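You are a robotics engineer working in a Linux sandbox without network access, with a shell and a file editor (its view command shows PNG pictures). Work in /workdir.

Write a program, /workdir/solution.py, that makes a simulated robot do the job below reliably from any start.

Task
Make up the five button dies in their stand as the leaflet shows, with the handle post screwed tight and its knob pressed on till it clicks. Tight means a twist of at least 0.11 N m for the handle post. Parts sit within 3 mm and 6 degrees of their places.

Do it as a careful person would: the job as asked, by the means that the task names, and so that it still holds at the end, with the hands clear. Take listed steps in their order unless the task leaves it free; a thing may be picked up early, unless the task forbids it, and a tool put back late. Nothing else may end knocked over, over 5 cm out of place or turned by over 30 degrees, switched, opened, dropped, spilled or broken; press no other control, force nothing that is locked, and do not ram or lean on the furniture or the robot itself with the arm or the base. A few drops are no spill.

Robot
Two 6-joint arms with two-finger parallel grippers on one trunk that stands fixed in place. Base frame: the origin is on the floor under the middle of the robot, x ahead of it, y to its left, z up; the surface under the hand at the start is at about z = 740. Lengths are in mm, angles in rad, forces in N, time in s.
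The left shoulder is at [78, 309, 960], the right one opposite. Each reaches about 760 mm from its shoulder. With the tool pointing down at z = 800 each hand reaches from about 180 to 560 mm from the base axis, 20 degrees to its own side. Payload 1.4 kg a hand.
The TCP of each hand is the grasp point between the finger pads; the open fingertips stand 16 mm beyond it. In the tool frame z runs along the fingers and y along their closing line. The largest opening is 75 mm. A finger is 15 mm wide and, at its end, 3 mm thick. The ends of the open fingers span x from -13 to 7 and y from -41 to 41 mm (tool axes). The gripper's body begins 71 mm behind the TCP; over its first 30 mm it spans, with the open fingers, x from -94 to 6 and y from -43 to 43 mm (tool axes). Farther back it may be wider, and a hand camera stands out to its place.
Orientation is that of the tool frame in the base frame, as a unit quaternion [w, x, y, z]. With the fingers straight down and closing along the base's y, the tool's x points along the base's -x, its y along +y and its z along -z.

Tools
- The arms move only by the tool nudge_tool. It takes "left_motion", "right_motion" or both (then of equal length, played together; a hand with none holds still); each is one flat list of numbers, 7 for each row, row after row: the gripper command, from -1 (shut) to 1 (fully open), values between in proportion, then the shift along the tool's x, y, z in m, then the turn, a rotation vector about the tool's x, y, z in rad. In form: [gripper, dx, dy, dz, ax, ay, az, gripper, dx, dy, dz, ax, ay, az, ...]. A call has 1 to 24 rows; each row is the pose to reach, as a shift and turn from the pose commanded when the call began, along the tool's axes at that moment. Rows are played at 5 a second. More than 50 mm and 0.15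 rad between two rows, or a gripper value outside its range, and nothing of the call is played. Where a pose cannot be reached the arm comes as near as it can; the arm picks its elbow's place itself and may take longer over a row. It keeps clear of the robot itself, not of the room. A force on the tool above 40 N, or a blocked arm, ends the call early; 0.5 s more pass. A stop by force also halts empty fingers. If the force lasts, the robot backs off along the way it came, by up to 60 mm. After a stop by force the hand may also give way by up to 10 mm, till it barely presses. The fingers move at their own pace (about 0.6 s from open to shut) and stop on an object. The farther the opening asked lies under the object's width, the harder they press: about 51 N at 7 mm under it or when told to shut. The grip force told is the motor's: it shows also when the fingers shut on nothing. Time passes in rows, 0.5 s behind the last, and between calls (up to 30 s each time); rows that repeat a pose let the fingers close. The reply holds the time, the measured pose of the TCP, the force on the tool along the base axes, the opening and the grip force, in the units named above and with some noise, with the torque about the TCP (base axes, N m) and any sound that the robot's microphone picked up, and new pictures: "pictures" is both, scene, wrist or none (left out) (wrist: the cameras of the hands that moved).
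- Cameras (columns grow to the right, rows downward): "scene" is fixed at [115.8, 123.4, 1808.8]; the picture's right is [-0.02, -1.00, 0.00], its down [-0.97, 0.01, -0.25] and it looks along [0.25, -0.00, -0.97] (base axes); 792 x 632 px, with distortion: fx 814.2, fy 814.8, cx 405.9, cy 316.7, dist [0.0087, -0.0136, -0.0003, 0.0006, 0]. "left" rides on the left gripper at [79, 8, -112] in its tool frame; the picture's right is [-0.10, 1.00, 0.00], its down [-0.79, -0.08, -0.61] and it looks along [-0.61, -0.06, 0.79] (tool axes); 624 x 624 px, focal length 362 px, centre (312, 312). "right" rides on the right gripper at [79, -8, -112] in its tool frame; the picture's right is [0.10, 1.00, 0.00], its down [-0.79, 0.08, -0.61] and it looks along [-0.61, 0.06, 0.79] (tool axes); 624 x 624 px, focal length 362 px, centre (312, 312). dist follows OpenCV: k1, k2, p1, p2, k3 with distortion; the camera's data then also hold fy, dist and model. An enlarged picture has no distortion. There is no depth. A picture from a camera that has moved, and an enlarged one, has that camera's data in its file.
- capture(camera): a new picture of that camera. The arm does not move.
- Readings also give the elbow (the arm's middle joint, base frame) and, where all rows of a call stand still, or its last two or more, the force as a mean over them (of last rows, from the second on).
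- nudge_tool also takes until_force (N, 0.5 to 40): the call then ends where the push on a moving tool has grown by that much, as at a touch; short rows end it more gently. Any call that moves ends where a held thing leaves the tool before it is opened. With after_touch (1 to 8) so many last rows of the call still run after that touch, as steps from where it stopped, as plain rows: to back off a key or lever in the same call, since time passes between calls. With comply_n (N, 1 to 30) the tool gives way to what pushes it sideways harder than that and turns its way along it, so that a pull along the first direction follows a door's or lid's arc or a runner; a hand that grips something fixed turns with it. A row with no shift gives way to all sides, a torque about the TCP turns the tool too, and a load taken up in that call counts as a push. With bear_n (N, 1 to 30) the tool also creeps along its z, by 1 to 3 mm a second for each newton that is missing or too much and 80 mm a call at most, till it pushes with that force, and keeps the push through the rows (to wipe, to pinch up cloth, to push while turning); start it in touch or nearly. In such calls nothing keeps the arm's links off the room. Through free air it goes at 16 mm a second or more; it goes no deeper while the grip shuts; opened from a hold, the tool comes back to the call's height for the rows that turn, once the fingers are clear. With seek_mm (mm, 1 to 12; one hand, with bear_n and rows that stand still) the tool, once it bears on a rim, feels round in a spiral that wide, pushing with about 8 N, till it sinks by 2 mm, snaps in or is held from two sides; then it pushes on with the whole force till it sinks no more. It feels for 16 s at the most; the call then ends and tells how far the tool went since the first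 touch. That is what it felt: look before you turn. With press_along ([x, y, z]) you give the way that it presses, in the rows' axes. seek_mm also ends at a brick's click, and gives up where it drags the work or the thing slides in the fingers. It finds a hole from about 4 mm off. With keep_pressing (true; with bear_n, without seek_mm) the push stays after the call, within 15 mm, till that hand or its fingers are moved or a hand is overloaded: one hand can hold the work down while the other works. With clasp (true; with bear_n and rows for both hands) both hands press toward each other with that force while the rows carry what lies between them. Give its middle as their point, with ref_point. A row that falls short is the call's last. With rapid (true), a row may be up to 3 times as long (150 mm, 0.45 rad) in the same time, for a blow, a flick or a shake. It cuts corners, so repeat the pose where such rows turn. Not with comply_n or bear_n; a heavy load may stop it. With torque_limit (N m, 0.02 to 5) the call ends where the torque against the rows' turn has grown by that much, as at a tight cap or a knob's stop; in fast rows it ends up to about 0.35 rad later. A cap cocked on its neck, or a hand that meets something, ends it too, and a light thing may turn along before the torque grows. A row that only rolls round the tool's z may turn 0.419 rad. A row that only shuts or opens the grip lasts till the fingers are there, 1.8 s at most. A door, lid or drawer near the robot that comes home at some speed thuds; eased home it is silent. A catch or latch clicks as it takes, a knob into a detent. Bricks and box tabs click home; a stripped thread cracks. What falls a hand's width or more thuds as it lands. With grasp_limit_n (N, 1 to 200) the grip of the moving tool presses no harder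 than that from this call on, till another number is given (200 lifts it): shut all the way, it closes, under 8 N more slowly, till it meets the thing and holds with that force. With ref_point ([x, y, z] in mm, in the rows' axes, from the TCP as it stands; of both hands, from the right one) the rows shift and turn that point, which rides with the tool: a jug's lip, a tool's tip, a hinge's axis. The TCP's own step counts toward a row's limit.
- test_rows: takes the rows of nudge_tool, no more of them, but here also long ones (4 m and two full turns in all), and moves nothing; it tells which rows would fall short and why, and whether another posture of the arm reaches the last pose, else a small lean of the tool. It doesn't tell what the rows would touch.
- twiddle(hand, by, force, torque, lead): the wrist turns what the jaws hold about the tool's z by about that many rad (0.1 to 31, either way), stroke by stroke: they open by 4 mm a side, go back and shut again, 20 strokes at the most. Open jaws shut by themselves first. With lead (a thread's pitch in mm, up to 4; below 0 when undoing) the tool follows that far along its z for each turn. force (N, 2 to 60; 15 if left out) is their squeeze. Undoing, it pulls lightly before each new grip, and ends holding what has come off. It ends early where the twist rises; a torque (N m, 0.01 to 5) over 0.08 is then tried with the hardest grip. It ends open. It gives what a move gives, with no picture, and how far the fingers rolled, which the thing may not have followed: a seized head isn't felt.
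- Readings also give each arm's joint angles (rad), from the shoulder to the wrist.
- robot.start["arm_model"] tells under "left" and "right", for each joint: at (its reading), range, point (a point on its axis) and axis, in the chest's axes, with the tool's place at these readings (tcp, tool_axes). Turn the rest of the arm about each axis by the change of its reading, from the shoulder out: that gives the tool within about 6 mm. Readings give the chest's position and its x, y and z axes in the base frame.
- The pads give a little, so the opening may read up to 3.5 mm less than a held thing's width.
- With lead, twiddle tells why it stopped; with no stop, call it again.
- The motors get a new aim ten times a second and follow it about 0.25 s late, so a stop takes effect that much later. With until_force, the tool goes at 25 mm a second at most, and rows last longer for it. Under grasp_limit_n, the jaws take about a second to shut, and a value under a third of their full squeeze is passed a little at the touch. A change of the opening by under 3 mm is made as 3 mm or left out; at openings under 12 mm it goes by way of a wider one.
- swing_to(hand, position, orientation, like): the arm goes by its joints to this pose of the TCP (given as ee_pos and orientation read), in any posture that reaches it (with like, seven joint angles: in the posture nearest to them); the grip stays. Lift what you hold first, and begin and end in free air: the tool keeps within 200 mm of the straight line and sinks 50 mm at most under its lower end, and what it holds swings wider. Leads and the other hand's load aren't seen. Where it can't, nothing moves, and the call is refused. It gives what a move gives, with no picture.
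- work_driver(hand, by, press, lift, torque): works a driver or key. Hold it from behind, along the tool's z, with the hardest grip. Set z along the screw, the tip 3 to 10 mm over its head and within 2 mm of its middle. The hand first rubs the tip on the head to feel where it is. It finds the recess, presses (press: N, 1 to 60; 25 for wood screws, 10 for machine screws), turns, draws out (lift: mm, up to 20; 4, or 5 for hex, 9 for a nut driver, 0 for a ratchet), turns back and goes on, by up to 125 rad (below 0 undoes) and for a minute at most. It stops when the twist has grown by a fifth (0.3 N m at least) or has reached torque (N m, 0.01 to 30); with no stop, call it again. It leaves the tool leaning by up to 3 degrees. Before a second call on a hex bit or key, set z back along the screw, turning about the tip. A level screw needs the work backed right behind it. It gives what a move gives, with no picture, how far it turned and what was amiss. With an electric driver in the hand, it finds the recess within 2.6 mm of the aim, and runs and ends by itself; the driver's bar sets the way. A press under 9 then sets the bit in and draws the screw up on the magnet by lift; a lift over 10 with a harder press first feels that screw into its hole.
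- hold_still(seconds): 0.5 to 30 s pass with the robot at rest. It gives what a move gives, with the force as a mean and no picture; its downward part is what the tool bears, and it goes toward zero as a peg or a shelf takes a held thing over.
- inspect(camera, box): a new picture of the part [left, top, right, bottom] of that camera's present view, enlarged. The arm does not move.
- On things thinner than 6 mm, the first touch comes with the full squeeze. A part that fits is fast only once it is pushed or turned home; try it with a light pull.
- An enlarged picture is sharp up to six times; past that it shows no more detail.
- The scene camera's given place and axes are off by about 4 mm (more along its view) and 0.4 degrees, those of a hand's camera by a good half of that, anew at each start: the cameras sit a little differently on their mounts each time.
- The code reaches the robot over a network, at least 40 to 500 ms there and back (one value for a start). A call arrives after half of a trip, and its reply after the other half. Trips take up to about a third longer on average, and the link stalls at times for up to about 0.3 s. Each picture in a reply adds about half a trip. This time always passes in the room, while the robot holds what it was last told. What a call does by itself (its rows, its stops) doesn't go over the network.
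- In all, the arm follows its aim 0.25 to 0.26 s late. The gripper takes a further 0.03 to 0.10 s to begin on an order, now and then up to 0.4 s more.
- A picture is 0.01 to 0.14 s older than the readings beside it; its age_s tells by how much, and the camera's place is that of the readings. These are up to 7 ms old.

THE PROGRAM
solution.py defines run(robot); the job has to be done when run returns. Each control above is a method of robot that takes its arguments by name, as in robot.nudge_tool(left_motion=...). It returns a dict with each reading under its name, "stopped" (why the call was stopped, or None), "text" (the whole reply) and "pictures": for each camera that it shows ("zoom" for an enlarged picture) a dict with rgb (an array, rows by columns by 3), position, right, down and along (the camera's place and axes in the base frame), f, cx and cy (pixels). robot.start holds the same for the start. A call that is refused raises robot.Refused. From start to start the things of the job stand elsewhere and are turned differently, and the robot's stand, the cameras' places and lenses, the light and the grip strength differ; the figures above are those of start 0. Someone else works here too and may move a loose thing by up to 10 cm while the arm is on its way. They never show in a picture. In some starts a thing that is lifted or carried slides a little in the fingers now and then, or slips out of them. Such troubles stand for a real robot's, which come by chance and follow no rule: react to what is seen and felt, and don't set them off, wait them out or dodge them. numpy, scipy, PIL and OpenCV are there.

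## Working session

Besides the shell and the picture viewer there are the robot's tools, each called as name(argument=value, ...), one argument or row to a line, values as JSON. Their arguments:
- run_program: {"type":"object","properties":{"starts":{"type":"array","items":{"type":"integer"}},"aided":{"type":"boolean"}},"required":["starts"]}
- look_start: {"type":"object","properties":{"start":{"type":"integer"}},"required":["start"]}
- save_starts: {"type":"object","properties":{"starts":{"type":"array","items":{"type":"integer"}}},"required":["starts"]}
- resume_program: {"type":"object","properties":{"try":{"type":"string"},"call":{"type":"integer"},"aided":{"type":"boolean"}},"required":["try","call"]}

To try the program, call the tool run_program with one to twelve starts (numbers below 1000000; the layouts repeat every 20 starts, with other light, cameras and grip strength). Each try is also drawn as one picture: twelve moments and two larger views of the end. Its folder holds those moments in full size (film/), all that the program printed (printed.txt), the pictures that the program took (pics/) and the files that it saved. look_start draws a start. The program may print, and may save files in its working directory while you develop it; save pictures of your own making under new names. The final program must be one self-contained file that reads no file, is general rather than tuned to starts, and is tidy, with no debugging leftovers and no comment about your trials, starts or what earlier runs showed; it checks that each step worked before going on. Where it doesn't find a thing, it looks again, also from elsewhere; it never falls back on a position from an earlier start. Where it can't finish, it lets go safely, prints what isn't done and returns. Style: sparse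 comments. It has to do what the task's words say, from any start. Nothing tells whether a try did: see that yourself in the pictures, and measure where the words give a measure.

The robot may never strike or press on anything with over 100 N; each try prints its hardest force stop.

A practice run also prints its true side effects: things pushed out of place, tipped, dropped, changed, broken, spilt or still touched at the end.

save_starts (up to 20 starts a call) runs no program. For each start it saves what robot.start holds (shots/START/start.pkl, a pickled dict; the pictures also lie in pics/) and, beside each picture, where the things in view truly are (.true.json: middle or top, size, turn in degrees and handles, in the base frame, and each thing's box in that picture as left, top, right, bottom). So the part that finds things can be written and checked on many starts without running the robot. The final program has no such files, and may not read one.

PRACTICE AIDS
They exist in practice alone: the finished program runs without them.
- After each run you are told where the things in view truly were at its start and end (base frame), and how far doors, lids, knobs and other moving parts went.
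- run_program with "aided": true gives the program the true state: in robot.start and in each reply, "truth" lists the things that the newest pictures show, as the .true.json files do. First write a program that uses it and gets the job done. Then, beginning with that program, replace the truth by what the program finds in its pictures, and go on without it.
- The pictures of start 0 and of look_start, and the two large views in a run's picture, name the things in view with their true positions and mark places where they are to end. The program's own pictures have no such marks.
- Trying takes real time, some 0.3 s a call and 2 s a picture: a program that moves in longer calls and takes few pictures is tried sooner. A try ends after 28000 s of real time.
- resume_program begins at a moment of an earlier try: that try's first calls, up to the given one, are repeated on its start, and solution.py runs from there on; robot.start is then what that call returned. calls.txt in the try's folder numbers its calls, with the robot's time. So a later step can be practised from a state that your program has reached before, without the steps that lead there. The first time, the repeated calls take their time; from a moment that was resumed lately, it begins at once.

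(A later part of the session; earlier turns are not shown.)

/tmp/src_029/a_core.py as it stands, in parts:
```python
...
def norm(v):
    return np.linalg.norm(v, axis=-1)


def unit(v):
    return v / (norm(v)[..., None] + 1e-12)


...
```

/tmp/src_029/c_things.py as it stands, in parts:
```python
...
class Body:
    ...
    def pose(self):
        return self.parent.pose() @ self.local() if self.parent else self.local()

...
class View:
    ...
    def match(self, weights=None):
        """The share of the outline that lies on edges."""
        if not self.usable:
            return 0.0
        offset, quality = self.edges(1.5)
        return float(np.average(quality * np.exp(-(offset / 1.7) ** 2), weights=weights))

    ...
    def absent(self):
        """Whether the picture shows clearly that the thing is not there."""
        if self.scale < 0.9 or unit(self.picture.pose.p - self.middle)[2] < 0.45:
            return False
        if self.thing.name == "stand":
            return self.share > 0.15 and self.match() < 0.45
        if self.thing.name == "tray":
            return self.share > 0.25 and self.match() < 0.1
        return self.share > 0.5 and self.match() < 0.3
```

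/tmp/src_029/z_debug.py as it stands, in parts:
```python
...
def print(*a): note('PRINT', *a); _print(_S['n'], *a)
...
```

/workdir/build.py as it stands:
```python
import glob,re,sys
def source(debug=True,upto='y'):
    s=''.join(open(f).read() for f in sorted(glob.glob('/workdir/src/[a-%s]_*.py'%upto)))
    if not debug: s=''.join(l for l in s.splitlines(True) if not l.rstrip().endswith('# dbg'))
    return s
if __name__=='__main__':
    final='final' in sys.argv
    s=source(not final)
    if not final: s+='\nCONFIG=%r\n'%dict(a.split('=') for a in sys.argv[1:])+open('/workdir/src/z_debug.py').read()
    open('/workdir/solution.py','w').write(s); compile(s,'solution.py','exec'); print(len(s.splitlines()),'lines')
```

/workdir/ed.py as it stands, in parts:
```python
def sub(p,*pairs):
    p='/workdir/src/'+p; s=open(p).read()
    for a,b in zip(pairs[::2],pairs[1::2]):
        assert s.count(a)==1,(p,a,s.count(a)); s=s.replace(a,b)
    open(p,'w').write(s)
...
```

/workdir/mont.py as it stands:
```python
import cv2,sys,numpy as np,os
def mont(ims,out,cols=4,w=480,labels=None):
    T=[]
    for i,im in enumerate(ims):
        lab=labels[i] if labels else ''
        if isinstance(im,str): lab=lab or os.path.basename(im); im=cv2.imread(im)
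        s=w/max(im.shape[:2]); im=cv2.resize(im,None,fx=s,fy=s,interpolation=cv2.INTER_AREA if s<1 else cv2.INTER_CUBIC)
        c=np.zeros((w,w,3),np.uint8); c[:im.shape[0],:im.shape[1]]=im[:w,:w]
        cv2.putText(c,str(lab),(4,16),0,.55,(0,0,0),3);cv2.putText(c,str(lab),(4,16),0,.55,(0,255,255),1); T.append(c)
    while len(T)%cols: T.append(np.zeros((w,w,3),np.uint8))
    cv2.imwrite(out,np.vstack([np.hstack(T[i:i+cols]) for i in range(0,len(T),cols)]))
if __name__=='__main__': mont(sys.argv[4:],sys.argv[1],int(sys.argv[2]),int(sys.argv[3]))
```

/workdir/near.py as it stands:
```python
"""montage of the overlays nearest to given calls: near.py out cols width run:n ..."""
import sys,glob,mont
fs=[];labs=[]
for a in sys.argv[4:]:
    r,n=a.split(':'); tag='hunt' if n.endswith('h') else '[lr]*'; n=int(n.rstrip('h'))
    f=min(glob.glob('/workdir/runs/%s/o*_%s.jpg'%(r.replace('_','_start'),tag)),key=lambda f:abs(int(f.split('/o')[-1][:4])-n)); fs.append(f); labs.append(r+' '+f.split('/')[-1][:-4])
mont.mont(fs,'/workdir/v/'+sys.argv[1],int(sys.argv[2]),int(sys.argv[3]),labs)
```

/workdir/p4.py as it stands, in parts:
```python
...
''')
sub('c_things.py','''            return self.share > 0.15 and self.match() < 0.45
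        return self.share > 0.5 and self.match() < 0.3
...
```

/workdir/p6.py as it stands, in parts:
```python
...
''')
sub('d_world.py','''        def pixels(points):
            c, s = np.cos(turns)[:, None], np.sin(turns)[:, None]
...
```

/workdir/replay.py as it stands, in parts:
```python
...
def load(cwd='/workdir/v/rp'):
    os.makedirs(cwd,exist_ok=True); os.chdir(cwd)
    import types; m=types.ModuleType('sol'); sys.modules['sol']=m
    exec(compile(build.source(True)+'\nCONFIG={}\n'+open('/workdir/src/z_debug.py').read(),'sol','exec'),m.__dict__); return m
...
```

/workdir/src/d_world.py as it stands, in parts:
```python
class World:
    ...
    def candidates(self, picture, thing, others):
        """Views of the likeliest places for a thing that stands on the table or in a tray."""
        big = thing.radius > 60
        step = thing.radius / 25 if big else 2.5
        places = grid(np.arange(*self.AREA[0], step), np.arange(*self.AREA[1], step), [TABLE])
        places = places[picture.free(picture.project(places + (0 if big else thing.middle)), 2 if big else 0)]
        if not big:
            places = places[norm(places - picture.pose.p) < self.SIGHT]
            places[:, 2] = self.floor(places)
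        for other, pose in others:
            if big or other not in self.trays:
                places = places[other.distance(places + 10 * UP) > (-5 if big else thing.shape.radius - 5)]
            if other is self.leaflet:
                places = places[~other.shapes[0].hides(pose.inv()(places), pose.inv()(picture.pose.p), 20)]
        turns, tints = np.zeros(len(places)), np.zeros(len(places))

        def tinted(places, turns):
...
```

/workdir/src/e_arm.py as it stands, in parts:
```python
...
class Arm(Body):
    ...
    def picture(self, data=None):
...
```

run_program(
  starts=[25,62,91,28],
)

```text
start 25: the program ran to its end; ended at 1468 s after 584 calls; force stops 0; side effects: none; picture: runs/030_start25/film.png
truly, at the start (base frame, mm): die stand middle [339.0, 171.0, 759.0], turned 109.0 degrees; smallest anvil middle [258.0, 437.0, 758.0], turned -93.0 degrees; smallest brass sleeve middle [233.0, -58.0, 759.0], turned -91.0 degrees; yellow plunger middle [415.0, -208.0, 762.0], turned -91.0 degrees; small anvil middle [325.0, -59.0, 758.0], turned -91.0 degrees; small brass sleeve middle [354.0, 506.0, 759.0], turned -93.0 degrees; green plunger middle [450.0, 574.0, 762.0], turned -93.0 degrees; medium anvil middle [350.0, 432.0, 758.0], turned -93.0 degrees; medium brass sleeve middle [417.0, -60.0, 759.0], turned -91.0 degrees; red plunger middle [359.0, 580.0, 762.0], turned -93.0 degrees; large anvil middle [323.0, -207.0, 758.0], turned -91.0 degrees; large brass sleeve middle [262.0, 511.0, 759.0], turned -93.0 degrees; blue plunger middle [324.0, -133.0, 762.0], turned -91.0 degrees; largest anvil middle [446.0, 500.0, 758.0], turned -93.0 degrees; largest brass sleeve middle [232.0, -132.0, 759.0], turned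 -91.0 degrees; black plunger middle [442.0, 426.0, 762.0], turned -93.0 degrees
truly, at the end (base frame, mm): die stand middle [339.0, 171.0, 759.0], turned 109.0 degrees; smallest brass sleeve middle [400.0, 152.0, 793.0], turned -30.0 degrees; yellow plunger middle [400.0, 152.0, 813.0], turned -15.0 degrees; small brass sleeve middle [374.0, 223.0, 793.0], turned -108.0 degrees; green plunger middle [374.0, 223.0, 813.0], turned -169.0 degrees; medium brass sleeve middle [300.0, 223.0, 793.0], turned -91.0 degrees; red plunger middle [300.0, 222.0, 813.0], turned 177.0 degrees; large brass sleeve middle [278.0, 150.0, 793.0], turned -154.0 degrees; blue plunger middle [278.0, 150.0, 813.0], turned -31.0 degrees; largest brass sleeve middle [340.0, 107.0, 793.0], turned -60.0 degrees; black plunger middle [339.0, 106.0, 813.0], turned -168.0 degrees; handle post middle [339.0, 171.0, 814.0], turned -45.0 degrees; handle knob middle [339.0, 171.0, 867.0], turned -30.0 degrees; cream die tray middle [354.0, 506.0, 746.0], turned -93.0 degrees; grey die tray middle [324.0, -133.0, 746.0], turned -91.0 degrees
239 the black anvil slipped out of the fingers
584 The dies are made up.

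start 62: the program ran to its end; ended at 1390 s after 566 calls; force stops 0; side effects: none; picture: runs/030_start62/film.png
truly, at the start (base frame, mm): die stand middle [341.0, 228.0, 759.0], turned 166.0 degrees; smallest anvil middle [258.0, 417.0, 758.0], turned -87.0 degrees; smallest brass sleeve middle [255.0, -78.0, 759.0], turned -94.0 degrees; yellow plunger middle [429.0, -238.0, 762.0], turned -94.0 degrees; small anvil middle [346.0, -84.0, 758.0], turned -94.0 degrees; small brass sleeve middle [347.0, 496.0, 759.0], turned -87.0 degrees; green plunger middle [435.0, 574.0, 762.0], turned -87.0 degrees; medium anvil middle [350.0, 422.0, 758.0], turned -87.0 degrees; medium brass sleeve middle [438.0, -90.0, 759.0], turned -94.0 degrees; red plunger middle [343.0, 570.0, 762.0], turned -87.0 degrees; large anvil middle [337.0, -232.0, 758.0], turned -94.0 degrees; large brass sleeve middle [255.0, 491.0, 759.0], turned -87.0 degrees; blue plunger middle [342.0, -158.0, 762.0], turned -94.0 degrees; largest anvil middle [438.0, 500.0, 758.0], turned -87.0 degrees; largest brass sleeve middle [250.0, -152.0, 759.0], turned -94.0 degrees; black plunger middle [442.0, 426.0, 762.0], turned -87.0 degrees
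truly, at the end (base frame, mm): die stand middle [341.0, 228.0, 759.0], turned 166.0 degrees; smallest brass sleeve middle [390.0, 269.0, 793.0], turned -3.0 degrees; yellow plunger middle [390.0, 268.0, 813.0], turned 12.0 degrees; small brass sleeve middle [317.0, 287.0, 793.0], turned -102.0 degrees; green plunger middle [318.0, 287.0, 813.0], turned -102.0 degrees; medium brass sleeve middle [277.0, 225.0, 793.0], turned -124.0 degrees; red plunger middle [277.0, 224.0, 813.0], turned -132.0 degrees; large brass sleeve middle [325.0, 167.0, 793.0], turned 122.0 degrees; blue plunger middle [325.0, 167.0, 813.0], turned -49.0 degrees; largest brass sleeve middle [395.0, 194.0, 793.0], turned -33.0 degrees; black plunger middle [395.0, 194.0, 813.0], turned -117.0 degrees; handle post middle [341.0, 228.0, 814.0], turned -2.0 degrees; handle knob middle [341.0, 228.0, 867.0], turned -34.0 degrees; cream die tray middle [347.0, 496.0, 746.0], turned -87.0 degrees; grey die tray middle [342.0, -158.0, 746.0], turned -94.0 degrees
566 The dies are made up.

start 91: the program ran to its end; ended at 1427 s after 580 calls; force stops 0; side effects: none; picture: runs/030_start91/film.png
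truly, at the start (base frame, mm): die stand middle [400.0, 178.0, 759.0], turned -6.0 degrees; smallest anvil middle [293.0, 398.0, 758.0], turned -89.0 degrees; smallest brass sleeve middle [302.0, -65.0, 759.0], turned -91.0 degrees; yellow plunger middle [485.0, -215.0, 762.0], turned -91.0 degrees; small anvil middle [394.0, -66.0, 758.0], turned -91.0 degrees; small brass sleeve middle [383.0, 473.0, 759.0], turned -89.0 degrees; green plunger middle [474.0, 549.0, 762.0], turned -89.0 degrees; medium anvil middle [385.0, 399.0, 758.0], turned -89.0 degrees; medium brass sleeve middle [486.0, -67.0, 759.0], turned -91.0 degrees; red plunger middle [382.0, 547.0, 762.0], turned -89.0 degrees; large anvil middle [393.0, -214.0, 758.0], turned -91.0 degrees; large brass sleeve middle [292.0, 472.0, 759.0], turned -89.0 degrees; blue plunger middle [394.0, -140.0, 762.0], turned -91.0 degrees; largest anvil middle [475.0, 475.0, 758.0], turned -89.0 degrees; largest brass sleeve middle [302.0, -139.0, 759.0], turned -91.0 degrees; black plunger middle [477.0, 401.0, 762.0], turned -89.0 degrees
truly, at the end (base frame, mm): die stand middle [399.0, 178.0, 759.0], turned -6.0 degrees; smallest brass sleeve middle [356.0, 130.0, 793.0], turned -60.0 degrees; yellow plunger middle [356.0, 130.0, 812.0], turned -45.0 degrees; small brass sleeve middle [430.0, 122.0, 793.0], turned -149.0 degrees; green plunger middle [431.0, 122.0, 813.0], turned -150.0 degrees; medium brass sleeve middle [461.0, 191.0, 793.0], turned -15.0 degrees; red plunger middle [461.0, 191.0, 813.0], turned -149.0 degrees; large brass sleeve middle [406.0, 241.0, 793.0], turned -104.0 degrees; blue plunger middle [406.0, 241.0, 813.0], turned -16.0 degrees; largest brass sleeve middle [341.0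, 204.0, 793.0], turned -45.0 degrees; black plunger middle [340.0, 204.0, 813.0], turned -133.0 degrees; handle post middle [399.0, 178.0, 814.0], turned -16.0 degrees; handle knob middle [399.0, 178.0, 867.0], turned -29.0 degrees; cream die tray middle [384.0, 473.0, 746.0], turned -89.0 degrees; grey die tray middle [394.0, -140.0, 746.0], turned -91.0 degrees
580 The dies are made up.

start 28: the program ran to its end; ended at 1809 s after 610 calls; force stops 0; side effects: none; picture: runs/030_start28/film.png
truly, at the start (base frame, mm): die stand middle [348.0, 165.0, 759.0], turned -15.0 degrees; smallest anvil middle [296.0, 424.0, 758.0], turned -89.0 degrees; smallest brass sleeve middle [303.0, -83.0, 759.0], turned -84.0 degrees; yellow plunger middle [502.0, -211.0, 762.0], turned -84.0 degrees; small anvil middle [395.0, -73.0, 758.0], turned -84.0 degrees; small brass sleeve middle [387.0, 499.0, 759.0], turned -89.0 degrees; green plunger middle [478.0, 574.0, 762.0], turned -89.0 degrees; medium anvil middle [388.0, 425.0, 758.0], turned -89.0 degrees; medium brass sleeve middle [486.0, -64.0, 759.0], turned -84.0 degrees; red plunger middle [386.0, 573.0, 762.0], turned -89.0 degrees; large anvil middle [410.0, -220.0, 758.0], turned -84.0 degrees; large brass sleeve middle [295.0, 498.0, 759.0], turned -89.0 degrees; blue plunger middle [402.0, -147.0, 762.0], turned -84.0 degrees; largest anvil middle [479.0, 500.0, 758.0], turned -89.0 degrees; largest brass sleeve middle [311.0, -156.0, 759.0], turned -84.0 degrees; black plunger middle [480.0, 426.0, 762.0], turned -89.0 degrees
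truly, at the end (base frame, mm): die stand middle [347.0, 165.0, 759.0], turned -15.0 degrees; smallest brass sleeve middle [297.0, 125.0, 793.0], turned -52.0 degrees; yellow plunger middle [297.0, 125.0, 813.0], turned -40.0 degrees; small brass sleeve middle [370.0, 106.0, 793.0], turned -164.0 degrees; green plunger middle [370.0, 106.0, 813.0], turned -164.0 degrees; medium brass sleeve middle [411.0, 169.0, 793.0], turned 0.0 degrees; red plunger middle [411.0, 168.0, 813.0], turned -149.0 degrees; large brass sleeve middle [363.0, 227.0, 793.0], turned -104.0 degrees; blue plunger middle [363.0, 226.0, 813.0], turned 7.0 degrees; largest brass sleeve middle [294.0, 199.0, 793.0], turned -68.0 degrees; black plunger middle [293.0, 199.0, 813.0], turned -134.0 degrees; handle post middle [347.0, 165.0, 814.0], turned -8.0 degrees; handle knob middle [347.0, 165.0, 867.0], turned 5.0 degrees; cream die tray middle [387.0, 499.0, 746.0], turned -89.0 degrees; grey die tray middle [402.0, -147.0, 746.0], turned -84.0 degrees
610 The dies are made up.
```

```bash
cd /workdir && for s in 25 62 91 28; do echo "== $s"; grep -E "SLID|SLIP|lost|PRINT|===== post|END|REFUSED|rename|REVIEW|twist" runs/030_start$s/notes.txt | cut -c1-150 | awk '/twist/{t=$0;next}{if(t)print t;t="";print}'; done
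```

```text
== 25
 100 ===== post sim 301 real 258 cpu 57
 224 twist [0.06 0.02 0.39] -5.26
 237 SLIP black anvil [443.05 497.59 740.  ] [441.53 496.15 829.54]
 239 PRINT the black anvil slipped out of the fingers
 584 PRINT The dies are made up.
 584 END sim 1468 real 1494 cpu 181 rss 472
== 62
 100 ===== post sim 296 real 254 cpu 53
 216 twist [-0.09  0.1   0.28] -4.17
 566 PRINT The dies are made up.
 566 END sim 1390 real 1436 cpu 165 rss 478
== 91
  68 ===== post sim 214 real 198 cpu 51
 193 twist [0.07 0.05 0.31] -3.96
 580 PRINT The dies are made up.
 580 END sim 1427 real 1479 cpu 172 rss 482
== 28
  71 ===== post sim 259 real 226 cpu 55
  78 lost tray
 201 twist [ 0.14 -0.14  0.33] -4.54
 263 lost red anvil
 263 lost yellow anvil
 275 lost red anvil
 610 PRINT The dies are made up.
 610 END sim 1809 real 1841 cpu 209 rss 448
```

```bash
cd /workdir && awk '$1<=80 || ($1>=255 && $1<=300)' runs/030_start28/notes.txt | cut -c1-170 | grep -v " went \|in hand\|text\|stroke\|twist\|gap \|at grasp"; python3 near.py b3.jpg 3 520 030_28:78 030_28:263 030_28:275; python3 build.py cp=029_start25/cp0189.pkl
```

```text
   0 look scene leaflet:57 tray:72
   0 look fingers fingers:92 [-2.1 -0.   3.1] [-0.1 -0.1  0. ]
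   0 look fingers fingers:95 [-2.   0.7  1.4] [ 0. -0. -0.]
   6 look scene tray:76
  23 look right tray:47/0.6 +s0:69 +p1:68 +p4:67 +a1:54 +a3:56 +knob:64 [ 4.7 15.  -2.9] [ 1.3 -0.6  5.5]
  26 look right tray:24/0.5 a1:56 p1:69 p4:70 +post:76 +s2:79 [-1.5  8.4  1.9] [-0.8  0.2 -0.4]
  31 look left tray:91 +s1:74 +p3:72 +p2:72 +a2:63 +a0:63 +s3:62 +p0:65 +a4:55 [-0.6 -5.9  7.1] [ 1.8 -1.   1.9]
  34 look left tray:84/0.5 a0:61 a2:65 s3:76 p0:65 p2:67 p3:69 [-0.2 -0.9 -0.9] [-0.  -0.2  0.1]
  38 look left tray:78 a0:58 a2:62 a4:32 s1:78 s3:68 p0:61/0.3 p2:79/0.5 p3:70 [-0.1 -0.5  0.8] [ 0.2 -0.  -0. ]
  41 look left tray:83 a0:66 a2:65 a4:33 s1:70 s3:59 p0:65 p2:68 [-0.7  2.  -0.4] [-0.   0.6  0. ]
  44 look left tray:81/0.5 a0:57 a2:57 s3:78 p0:65 p2:68 p3:74 [ 0.4 -1.1  0.1] [-0.1 -0.3 -0.1]
  47 look left tray:82/0.5 a0:66 s3:72 p0:66 p2:63 p3:72 [-0.5  0.3 -0.1] [-0.   0.  -0.1]
  52 look right tray:10 post:84/0.3 a1:68 a3:61/0.6 s0:71 s2:80 p1:74 knob:75 [1.1 2.2 1.1] [-0.5  0.5 -0.1]
  55 look right tray:36 post:81/0.4 a1:51 a3:66/0.2 s0:79 s2:82/0.3 p1:74 p4:73 knob:83 +s4:83 [-1.2 -0.5  3.1] [-0.6  0.1 -0.1]
  58 look right tray:21/0.5 post:77 a1:56 p1:86/0.3 p4:72 [-0.3  2.  -1.9] [-0.   0.1 -0.2]
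  61 look right tray:19/0.5 post:73 a1:56 a3:59 s2:81 p1:76 p4:72 [-0.4 -0.2  1.5] [-0.3 -0.  -0.2]
  68 look left a3:67/0.3 s0:83/0.2 s4:67 +stand:75 [-10.1  19.7  -1.8] [-0.7 -0.1  2.6]
  71 look left stand:77/0.5 a1:34/0.6 a3:56/0.6 s0:66 s2:76 s4:75 knob:53/0.4 +p1:74/0.5 [ 5.6  9.3 -2.5] [-0.1 -0.1  0.8]
  71 ===== post sim 259 real 226 cpu 55
  71 route post right 4.10 10.00 [275.  40. 740.] [  inf 11.71  4.25  4.11  4.51  4.26  5.34]
  78 lost tray
  78 look right post:74 a3:67/0.5 s2:80 p1:69/0.2 p4:72 [ 0.6  0.4 -0.6] [-0.1 -0.2 -0.3]
 256 look left stand:87/0.0 a1:50 s0:54/0.2 s2:89/0.2 s4:73 [-0.4 -1.  -0.5] [ 0.3  0.5 -0.2]
 259 look left stand:88/0.0 a1:52 s4:76 [-0.4  0.2 -0.2] [ 0.1  0.1 -0.1]
 263 lost red anvil
 263 lost yellow anvil
 263 look left stand:74/0.4 post:70 a0:62 a1:60 s1:0/0.2 s3:12/0.2 +a2:57 [-1.   2.4 -0.5] [-0.1 -0.   0.1]
 265 look left stand:74/0.3 post:70 a0:65 a1:66 a2:64 s1:8/0.1 [ 0.  -0.3  0. ] [0.  0.1 0.2]
 265 above seen [-1.32 -1.16  0.19] 0.58
 266 pushed [ 0.05 -0.76 -2.74] [0.6 1.2 2.2]
 267 look left stand:74/0.3 post:71 a0:66 a1:69 a2:64 s1:6/0.1 [0.  0.3 0.1] [ 0.1 -0.1  0. ]
 267 blocked [ 0.14 -0.5  -2.78]
 268 pushed [ 0.25  0.92 -7.61] [ 0.7 -0.2 -0.7]
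 269 home [ 0.37  0.82 -0.99] [-0.8 -0.8  1.8]
 272 look left stand:74/0.3 post:71 a0:64 a1:76 a2:62/0.5 s1:51/0.1 s3:24/0.2 [ 3.6 -0.9 -0.2] [ 0.  -0.  -0.9]
 272 seated? blue anvil [-0.21  0.09 -1.89] 0.84 0.76
 272 ===== red anvil sim 814 real 798 cpu 103
 272 route red anvil left 1.10 10.00 None [1.12  inf]
 275 lost red anvil
 275 look left tray:89/0.3 s1:58/0.5 s3:60 p0:68/0.6 p2:65 p3:65/0.4 +a2:69 [-2.6 -4.6 -0.6] [-0.1  0.1  0.5]
 278 look left tray:87/0.2 a2:61 s1:79/0.3 s3:61 p0:56/0.3 p2:77/0.3 p3:63/0.2 [-0.3 -0.9 -0.5] [0.1 0.  0.1]
 281 look left stand:71/0.4 post:73 a1:69 a2:54 s2:74 [ 0.6  4.3 -0.8] [ 0.   0.3 -0.1]
 283 look left stand:71/0.4 post:73 a1:71 a2:66 s2:78 [ 0.1  0.1 -0.2] [ 0.   0.1 -0. ]
 283 above seen [-0.44  0.24  1.28] 0.69
 284 pushed [ 1.17 -0.32 -5.6 ] [0.7 0.  0.4]
 285 home [ 0.97 -0.63 -0.74] [-0.5  1.1  2.4]
 288 look left stand:74/0.4 post:73 a1:73 a2:73 s2:75 [-0.1  0.3 -0.5] [ 0.  0. -0.]
 288 seated? red anvil [ 0.13  0.33 -0.94] 0.56 0.73
 288 ===== green anvil sim 859 real 846 cpu 109
 288 route green anvil right 3.30 20.00 None [3.45 3.35]
 295 look right stand:37/0.4 a2:56 a3:59 s2:80/0.2 s4:67/0.6 p1:70 [-0.3  0.4 -1.6] [0.7 0.4 0.5]
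 298 look right stand:49/0.2 a3:60 s4:66 p1:78 [-0.   0.3 -0.6] [ 0.1 -0.2 -0.1]
2048 lines
```

View /workdir/v/b3.jpg

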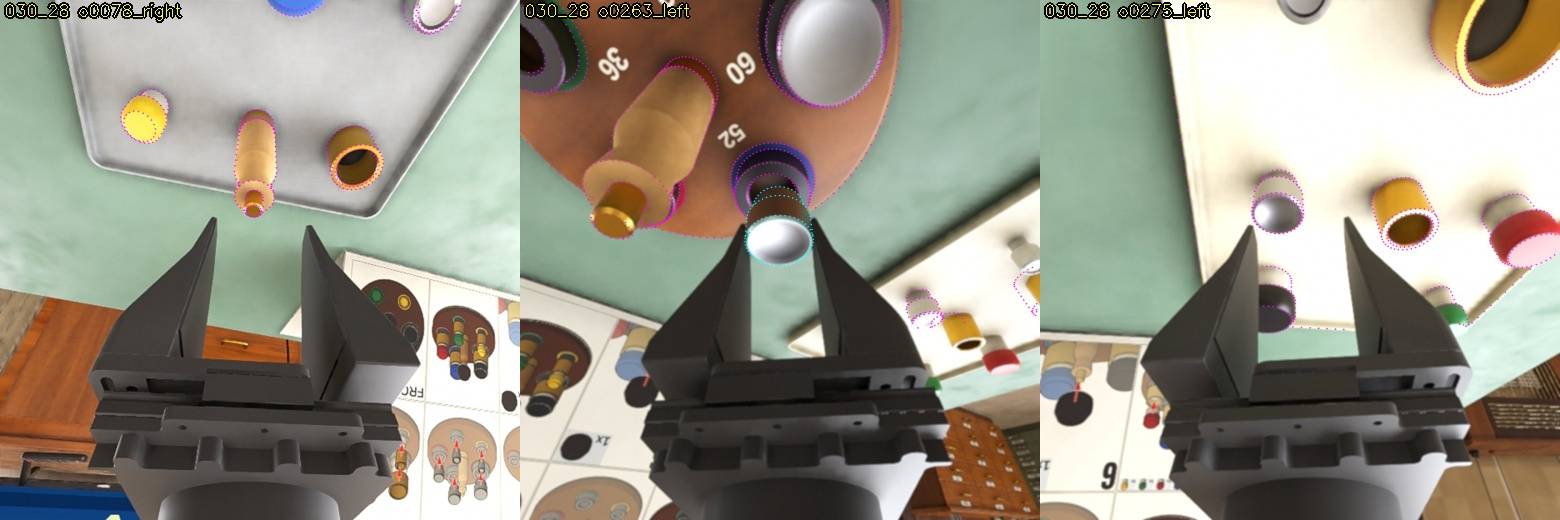

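```bash
cd /workdir && awk '$1<=45' runs/029_start28/notes.txt | grep look | cut -c1-150; ls runs/030_start28/o00[0-3]*; python3 - <<'E'
import mont
d='/workdir/runs/030_start28/'
mont.mont([d+'o0000_scene.jpg',d+'o0006_scene.jpg',d+'o0023_right.jpg',d+'o0026_right.jpg'],'/workdir/v/b4.jpg',2,760,['a','b','c','d'])
import pickle,numpy as np
for r in ('029','030'):
  for l in pickle.load(open(f'/workdir/runs/{r}_start28/log.pkl','rb')):
    if l[0]=='look' and l[1]<72:
        for v in l[4]:
            if v[0] in('tray','stand'): print(r,l[1],l[2],v[0],v[1].round(),round(np.degrees(np.arctan2(v[2][1,0],v[2][0,0])),1),round(v[3],2),round(v[4],2))
E
```

```text
   0 look scene leaflet:57 tray:72
   0 look fingers fingers:92 [-2.1 -0.   3.1] [-0.1 -0.1  0. ]
   0 look fingers fingers:95 [-2.   0.7  1.4] [ 0.  -0.  -0.1]
   6 look scene tray:77
  23 look right tray:48/0.6 +s2:84 +p4:66 +p1:72 +s0:67 +a3:63 +a1:55 +knob:60 [ 5.4 16.2 -3. ] [ 1.2 -0.6  5.5]
  26 look right tray:27/0.5 a1:48 s2:81/0.6 p1:74 p4:71 +post:74 [-1.3  8.1  1.1] [-0.8  0.2 -0.5]
  31 look left tray:91 +s1:74 +p3:72 +p2:71 +a2:59 +a0:62 +s3:61 +a4:54 +p0:65 [-0.2 -5.4  7. ] [ 1.8 -0.9  1.9]
  34 look left tray:85/0.5 a0:64 a2:64 s3:76 p0:64 p2:65 p3:70 [-0.6 -1.1 -0.9] [-0.1 -0.2  0.1]
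  38 look left tray:75 a0:60 a2:62 a4:35 s1:78 s3:69 p0:62/0.3 p2:77/0.5 p3:71 [-0.4 -0.6  0.8] [ 0.3 -0.1  0. ]
  41 look left tray:82 a0:67 a2:66 a4:36 s1:69 s3:55 p0:65 p2:66 p3:42/0.2 [-0.9  1.9 -0.2] [-0.2  0.6  0. ]
  44 look left tray:85/0.5 a0:56 a2:60 s3:80 p0:63 p2:67 p3:73 [ 0.7 -1.2  0.3] [-0.1 -0.4 -0.2]
runs/030_start28/o0000_fingers.jpg
runs/030_start28/o0000_scene.jpg
runs/030_start28/o0006_scene.jpg
runs/030_start28/o0023_right.jpg
runs/030_start28/o0026_right.jpg
runs/030_start28/o0031_left.jpg
runs/030_start28/o0034_left.jpg
runs/030_start28/o0038_left.jpg
029 0 scene tray [399. 476. 740.] 1.1 0.72 1.0
029 6 scene tray [ 424. -268.  740.] 5.4 0.77 0.73
029 23 right tray [ 411. -244.  740.] 4.1 0.48 0.56
029 26 right tray [ 411. -249.  740.] 3.8 0.27 0.49
029 31 left tray [390. 490. 740.] 0.6 0.91 0.73
029 34 left tray [390. 490. 740.] 0.6 0.85 0.53
029 38 left tray [390. 490. 740.] 0.6 0.75 0.73
029 41 left tray [390. 490. 740.] 0.6 0.82 0.65
029 44 left tray [391. 491. 740.] 0.6 0.85 0.46
029 47 left tray [391. 491. 740.] 0.6 0.89 0.51
029 52 right tray [ 412. -250.  740.] 3.9 0.12 0.78
029 55 right tray [ 412. -250.  740.] 3.8 0.37 0.69
029 58 right tray [ 411. -250.  740.] 3.7 0.23 0.49
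029 61 right tray [ 411. -250.  740.] 3.7 0.2 0.47
029 68 left stand [334. 184. 740.] 149.2 0.75 0.82
030 0 scene tray [399. 476. 740.] 1.1 0.72 1.0
030 6 scene tray [ 424. -268.  740.] 5.4 0.76 0.71
030 23 right tray [ 411. -244.  740.] 4.1 0.47 0.56
030 26 right tray [ 411. -251.  740.] 3.8 0.24 0.49
030 31 left tray [390. 490. 740.] 0.6 0.91 0.73
030 34 left tray [390. 490. 740.] 0.6 0.84 0.53
030 38 left tray [390. 490. 740.] 0.6 0.78 0.73
030 41 left tray [390. 490. 740.] 0.6 0.83 0.63
030 44 left tray [390. 490. 740.] 0.6 0.81 0.46
030 47 left tray [391. 490. 740.] 0.6 0.82 0.51
030 52 right tray [ 412. -251.  740.] 3.9 0.1 0.77
030 55 right tray [ 411. -251.  740.] 3.8 0.36 0.69
030 58 right tray [ 411. -251.  740.] 3.7 0.21 0.5
030 61 right tray [ 411. -251.  740.] 3.7 0.19 0.47
030 68 left stand [334. 184. 740.] 149.3 0.75 0.83
030 71 left stand [339. 179. 740.] 149.1 0.77 0.53
```

View /workdir/v/b4.jpg

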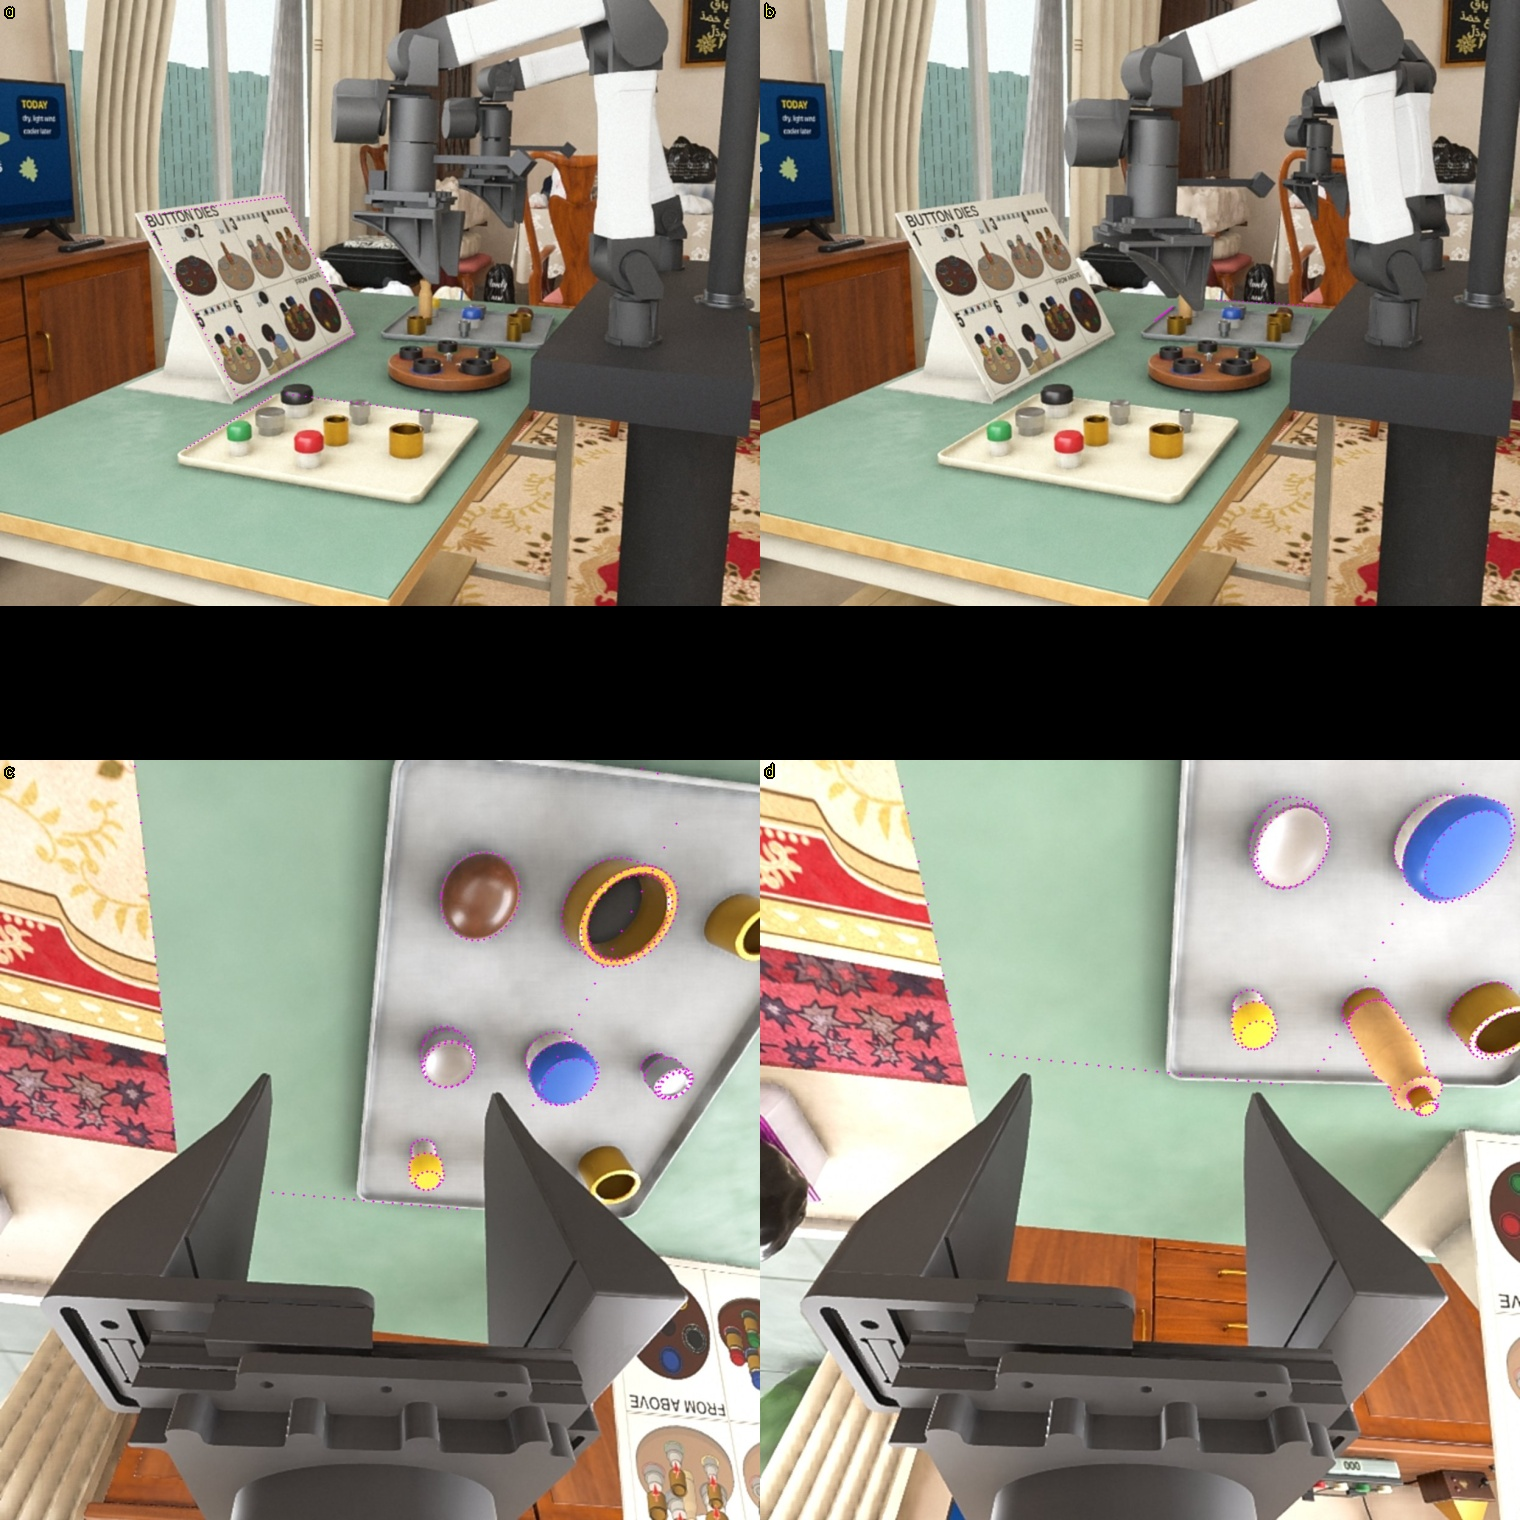

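```bash
cd /workdir && cat > x10.py <<'E'
import pickle,glob,numpy as np
rows=[]
for f in sorted(glob.glob('/workdir/runs/02[2-9]_*/log.pkl')+glob.glob('/workdir/runs/03*/log.pkl')):
    try: L=pickle.load(open(f,'rb'))
    except Exception: continue
    for l in L:
        if l[0]=='look' and l[2] in('left','right'):
            for v in l[4]:
                if v[0]=='tray':
                    d=l[3][0]-v[1]; r=np.linalg.norm(d)
                    if 362/r>=0.9 and d[2]/r>0.45: rows.append((f.split('/')[3],l[1],v[3],v[4]))
print(len(rows))
for lo,hi in((.25,.35),(.35,.45),(.45,.6),(.6,1.1)):
    m=np.array([r[2] for r in rows if lo<r[3]<=hi]); print(lo,hi,len(m),np.histogram(m,np.arange(0,1.01,.1))[0])
from collections import defaultdict
D=defaultdict(list)
for r in rows:
    if r[3]>.35 and r[2]<.55: D[r[0]].append('%d:%.0f/%.1f'%(r[1],100*r[2],r[3]))
for k,v in D.items(): print(k,len(v),' '.join(v[:9]))
E
python3 x10.py
```

```text
5668
0.25 0.35 1422 [ 19  11  17  24  27  37 139 285 577 286]
0.35 0.45 1070 [ 11   5  15  17  15  27  89 251 483 157]
0.45 0.6 815 [  7   3   7  15  14  18  54 207 341 149]
0.6 1.1 516 [  0   3   1  17  11  15  43 148 200  78]
022_start3 1 53:27/0.4
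023_start10 1 117:54/0.5
023_start15 2 205:55/0.4 261:53/0.4
023_start2 7 216:44/0.5 225:53/0.8 479:38/0.6 485:45/0.5 488:31/0.4 489:33/0.4 492:44/0.4
023_start4 106 354:0/0.5 391:0/0.5 492:5/0.4 587:34/0.4 590:19/0.4 593:24/0.6 600:21/0.4 613:44/0.6 768:31/0.4
023_start6 7 1177:47/0.4 1178:45/0.4 1336:50/0.5 1609:47/0.4 1612:46/0.5 1618:42/0.4 1624:51/0.4
023_start7 1 812:55/0.4
024_start22 1 238:49/0.4
025_start43 3 140:16/0.4 582:45/0.5 808:49/0.5
025_start45 9 9:40/0.6 12:52/0.5 15:26/0.5 225:39/0.7 228:45/0.6 247:48/0.5 458:54/0.4 744:34/0.5 763:46/0.4
025_start48 1 198:51/0.6
025_start57 5 999:32/0.4 1002:54/0.4 1006:27/0.4 1007:46/0.4 1050:44/0.4
029_start25 1 182:54/0.7
029_start28 6 23:48/0.6 26:27/0.5 52:12/0.8 55:37/0.7 58:23/0.5 61:20/0.5
029_start45 10 15:41/0.8 18:54/0.6 21:18/0.6 36:26/0.5 39:34/0.7 42:35/0.8 45:54/0.6 48:52/0.5 77:40/0.7
030_start28 6 23:47/0.6 26:24/0.5 52:10/0.8 55:36/0.7 58:21/0.5 61:19/0.5
```

```bash
cd /workdir && python3 - <<'E'
from ed import *
sub('c_things.py','''            return self.share > 0.25 and self.match() < 0.1
''','''            return self.share > 0.25 and self.match() < (0.5 if self.share > 0.45 else 0.1)
''')
sub('d_world.py','''        if not big:
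            places = places[norm(places - picture.pose.p) < self.SIGHT]
''','''        if thing is not self.leaflet:
            places = places[unit(picture.pose.p - places)[:, 2] > 0.36]
        if not big:
            places = places[norm(places - picture.pose.p) < self.SIGHT]
''')
E
python3 build.py; python3 t7.py "[42,43,45,62,91,57]"; python3 build.py cp=029_start25/cp0189.pkl
```

```text
2050 lines
42 [-68 111 188] 6s  stand m0.75 s0.9 e22 r44| tray m0.86 s0.7 e20 r45| MISSING ['leaflet', 'tray']
43 [  8 -68 114] 5s  leaflet m0.32 s0.5 rel [213. -71.] yaw 0 | tray m0.77 s0.6 e11 r38| MISSING ['stand', 'tray']
45 [ -7 100 114] 6s  stand m0.66 s0.9 e6 r72| leaflet m0.39 s1.0 rel [165. -49.] yaw 2 | tray m0.84 s0.9 e5 r45| MISSING ['tray']
62 [  5 102 115] 4s  stand m0.69 s1.0 e11 r45| leaflet m0.25 s0.8 rel [191. -14.] yaw 0 | tray m0.86 s1.0 e6 r28| MISSING ['tray']
91 [-21 -86 133] 7s  tray m0.73 s0.9 e5 r45| leaflet m0.90 s0.3 rel [179.  47.] yaw -3 | MISSING ['stand', 'tray']
57 [-28 -76 228] 8s  leaflet m0.71 s0.8 rel [162.  97.] yaw -2 | tray m0.88 s0.7 e7 r52| MISSING ['stand', 'tray']
2050 lines
```

resume_program(
  try="029_start25",
  call=189,
)

```text
start 25: the program ran to its end; ended at 1626 s after 451 calls; force stops 0; side effects: none; picture: runs/031_start25/film.png
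truly, at the start (base frame, mm): die stand middle [339.0, 171.0, 759.0], turned 109.0 degrees; smallest anvil middle [258.0, 437.0, 758.0], turned -93.0 degrees; smallest brass sleeve middle [233.0, -58.0, 759.0], turned -91.0 degrees; yellow plunger middle [415.0, -208.0, 762.0], turned -91.0 degrees; small anvil middle [325.0, -59.0, 758.0], turned -91.0 degrees; small brass sleeve middle [354.0, 506.0, 759.0], turned -93.0 degrees; green plunger middle [450.0, 574.0, 762.0], turned -93.0 degrees; medium anvil middle [350.0, 432.0, 758.0], turned -93.0 degrees; medium brass sleeve middle [417.0, -60.0, 759.0], turned -91.0 degrees; red plunger middle [359.0, 580.0, 762.0], turned -93.0 degrees; large anvil middle [323.0, -207.0, 758.0], turned -91.0 degrees; large brass sleeve middle [262.0, 511.0, 759.0], turned -93.0 degrees; blue plunger middle [324.0, -133.0, 762.0], turned -91.0 degrees; largest anvil middle [446.0, 500.0, 758.0], turned -93.0 degrees; largest brass sleeve middle [232.0, -132.0, 759.0], turned -91.0 degrees; black plunger middle [442.0, 426.0, 762.0], turned -93.0 degrees
truly, at the end (base frame, mm): die stand middle [339.0, 171.0, 759.0], turned 109.0 degrees; smallest brass sleeve middle [400.0, 152.0, 793.0], turned -31.0 degrees; yellow plunger middle [400.0, 151.0, 813.0], turned -16.0 degrees; small brass sleeve middle [375.0, 223.0, 793.0], turned -108.0 degrees; green plunger middle [376.0, 223.0, 813.0], turned -169.0 degrees; medium brass sleeve middle [300.0, 221.0, 793.0], turned -89.0 degrees; red plunger middle [300.0, 221.0, 813.0], turned 176.0 degrees; large brass sleeve middle [278.0, 150.0, 793.0], turned -153.0 degrees; blue plunger middle [278.0, 149.0, 812.0], turned -31.0 degrees; largest brass sleeve middle [339.0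, 107.0, 793.0], turned -61.0 degrees; black plunger middle [339.0, 107.0, 813.0], turned -168.0 degrees; handle post middle [339.0, 171.0, 814.0], turned -44.0 degrees; handle knob middle [339.0, 171.0, 867.0], turned -30.0 degrees; cream die tray middle [354.0, 506.0, 746.0], turned -93.0 degrees; grey die tray middle [324.0, -133.0, 746.0], turned -91.0 degrees
640 The dies are made up.
```

```bash
cd /workdir && ls runs | tail -6 && awk '$1<=250' runs/031_start25/notes.txt | cut -c1-170 | head -70; grep -E "SLID|SLIP|lost|PRINT|END|REFUSED|rename|REVIEW" runs/031_start25/notes.txt | cut -c1-150
```

```text
029_start91
030_start25
030_start28
030_start62
030_start91
031_start25
 189 ===== post sim 0 real 290 cpu 1
 189 route post right 3.90 10.00 [275.  25. 740.] [11.93 11.72  3.92  4.03  3.92  4.26  4.79]
 191 went right 21 lag [ 0.33 -1.27 -2.12] off [ 0.12  1.93 -1.8 ]
 192 look right stand:71/0.3 tray:79/0.4 post:74 a3:56 s2:79 p1:77/0.5 p4:74 [-0.7 -0.6  2.3] [-0.1  0.1  0.1]
 193 at grasp off [ 1.3  -1.04  0.76] lag [-0.89 -0.62 -3.06] 0.00
 194 gap 25.00 26.00
 195 look right stand:87/0.0 tray:66/0.2 post:78 a3:54/0.4 s2:87 p1:82 p4:77 [-0.  -0.  -0.5] [-0.2 -0.2 -0.1]
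 195 in hand [-0.01  0.1  14.53] [-0.18 -0.   -0.98]
 198 went right 29 lag [ 1.88  0.01 -1.12] off [-1.65  0.2  -1.93]
 199 look right stand:62/0.1 tray:84/0.3 post:81 a3:60 s2:92/0.2 [-0.3 -2.2 -1. ] [-0.3  0.   0.1]
 199 in hand [ 0.02  0.1  14.48] [-0.18 -0.   -0.98]
 201 went right 6 lag [ 1.86 -0.75 -0.78] off [-1.86  0.9  -1.52]
 202 look right stand:67/0.0 tray:85/0.2 post:81 a3:55 [ 0.3 -0.2 -1.1] [-0.  -0.4 -0.1]
 202 in hand [ 0.   0.1 14.5] [-0.18 -0.   -0.98]
 205 lower -0.10 [-0.7  0.7  2.9] [ 0.85  0.14 -5.37]
 206 set down [ 0.86 -0.69  0.51] 0.27 [0.2 0.8 1. ]
 208 route post left 1.10 0.00 None [ 1.11 11.79]
 211 went right 37 lag [-1.   -0.68 -2.29] off [0.82 1.47 0.4 ]
 214 went left 33 lag [-2.33  0.25 -3.62] off [ 2.33 -0.29  1.16]
 215 look left stand:77/0.4 tray:76/0.4 post:83 a3:55 s0:82 s2:86/0.6 s4:79 knob:61 [-0.5 -0.1  0.5] [-0.3 -0.1 -0.1]
 216 at grasp off [-1.02 -1.32 -1.54] lag [-1.45  1.55 -2.49] 0.00
 217 gap 24.40 26.00
 218 look left stand:82/0.2 post:84 s0:89/0.5 s4:79 [ 0.3  0.3 -0.5] [-0.2  0.1 -0.1]
 218 in hand [ 0.29  0.05 13.77] [ 0. -0. -1.]
 221 went left 26 lag [-1.57 -0.59 -0.96] off [ 1.44  0.4  -1.61]
 222 SLID 0.29 0.78 [  1.01  -0.22 -42.97  -0.01  -0.01  -0.  ]
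 222 look left stand:80 post:81 a3:65 s2:87 p1:85 [-0.6  0.5  0.8] [-0.1  0.1  0. ]
 222 in hand [-0.27  0.33 56.87] [ 0.01 -0.01 -1.  ]
 224 went left 6 lag [-0.87 -0.14 -1.4 ] off [ 0.94  0.07 -1.3 ]
 225 look left stand:83 post:80 a3:57 s2:88 p1:85 [-0.1 -0.6  0. ] [ 0.  -0.1 -0.1]
 225 in hand [-0.29  0.31 56.95] [ 0.01 -0.01 -1.  ]
 227 look left stand:83 post:80 a3:63 s2:92/0.4 p1:84 [0.2 0.8 0. ] [ 0.1 -0.1  0.1]
 227 above seen [0.87 0.99 2.11] 0.15
 228 pushed [ 0.48  0.28 -6.87] [-0.8 -0.1  0.6]
 231 look left stand:82 post:79 a3:62/0.3 s2:83 [-5.   4.4  0.6] [-0.2 -0.3 -0.2]
 231 stroke 3.60 1.36 -2.24 False [0.02 0.07 4.55] 0.45 [0.01 0.31 0.05]
 235 look left stand:84 post:82 [-3.1  3.4  1.9] [-0.1 -0.1  0. ]
 237 look left stand:84 post:81 [ 0.3  1.2 -0.1] [-0.1  0.   0.4]
 238 gap 24.40 26.00
 239 look left stand:85 post:77 [ 0.1 -0.1 -0.1] [ 0. -0. -0.]
 239 in hand [ 1.36 -0.08 14.59] [ 0.    0.01 -1.  ]
 242 look left stand:85 post:84 s2:96/0.1 [-1.4 -0.1  0.6] [ 0.3 -0.1 -0.1]
 242 stroke 7.20 1.36 -2.24 False [-0.14 -0.04  3.85] 0.35 [-0.01  0.12  0.02]
 246 look left stand:85 post:78 [-1.6  0.9  0.7] [0.  0.1 0.1]
 247 gap 24.60 26.00
 248 look left stand:86 post:80 [ 0.5 -0.2  0.2] [-0.1 -0.1 -0. ]
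 248 in hand [-0.01 -0.04 12.64] [ 0. -0. -1.]
 222 SLID 0.29 0.78 [  1.01  -0.22 -42.97  -0.01  -0.01  -0.  ]
 361 SLID 0.47 0.76 [ 0.23  0.75 -3.2   0.    0.    0.  ]
 456 SLID 0.27 0.78 [ 0.1  -0.25 -3.78 -0.01 -0.    0.  ]
 640 PRINT The dies are made up.
 640 END sim 1626 real 1309 cpu 97 rss 268
```

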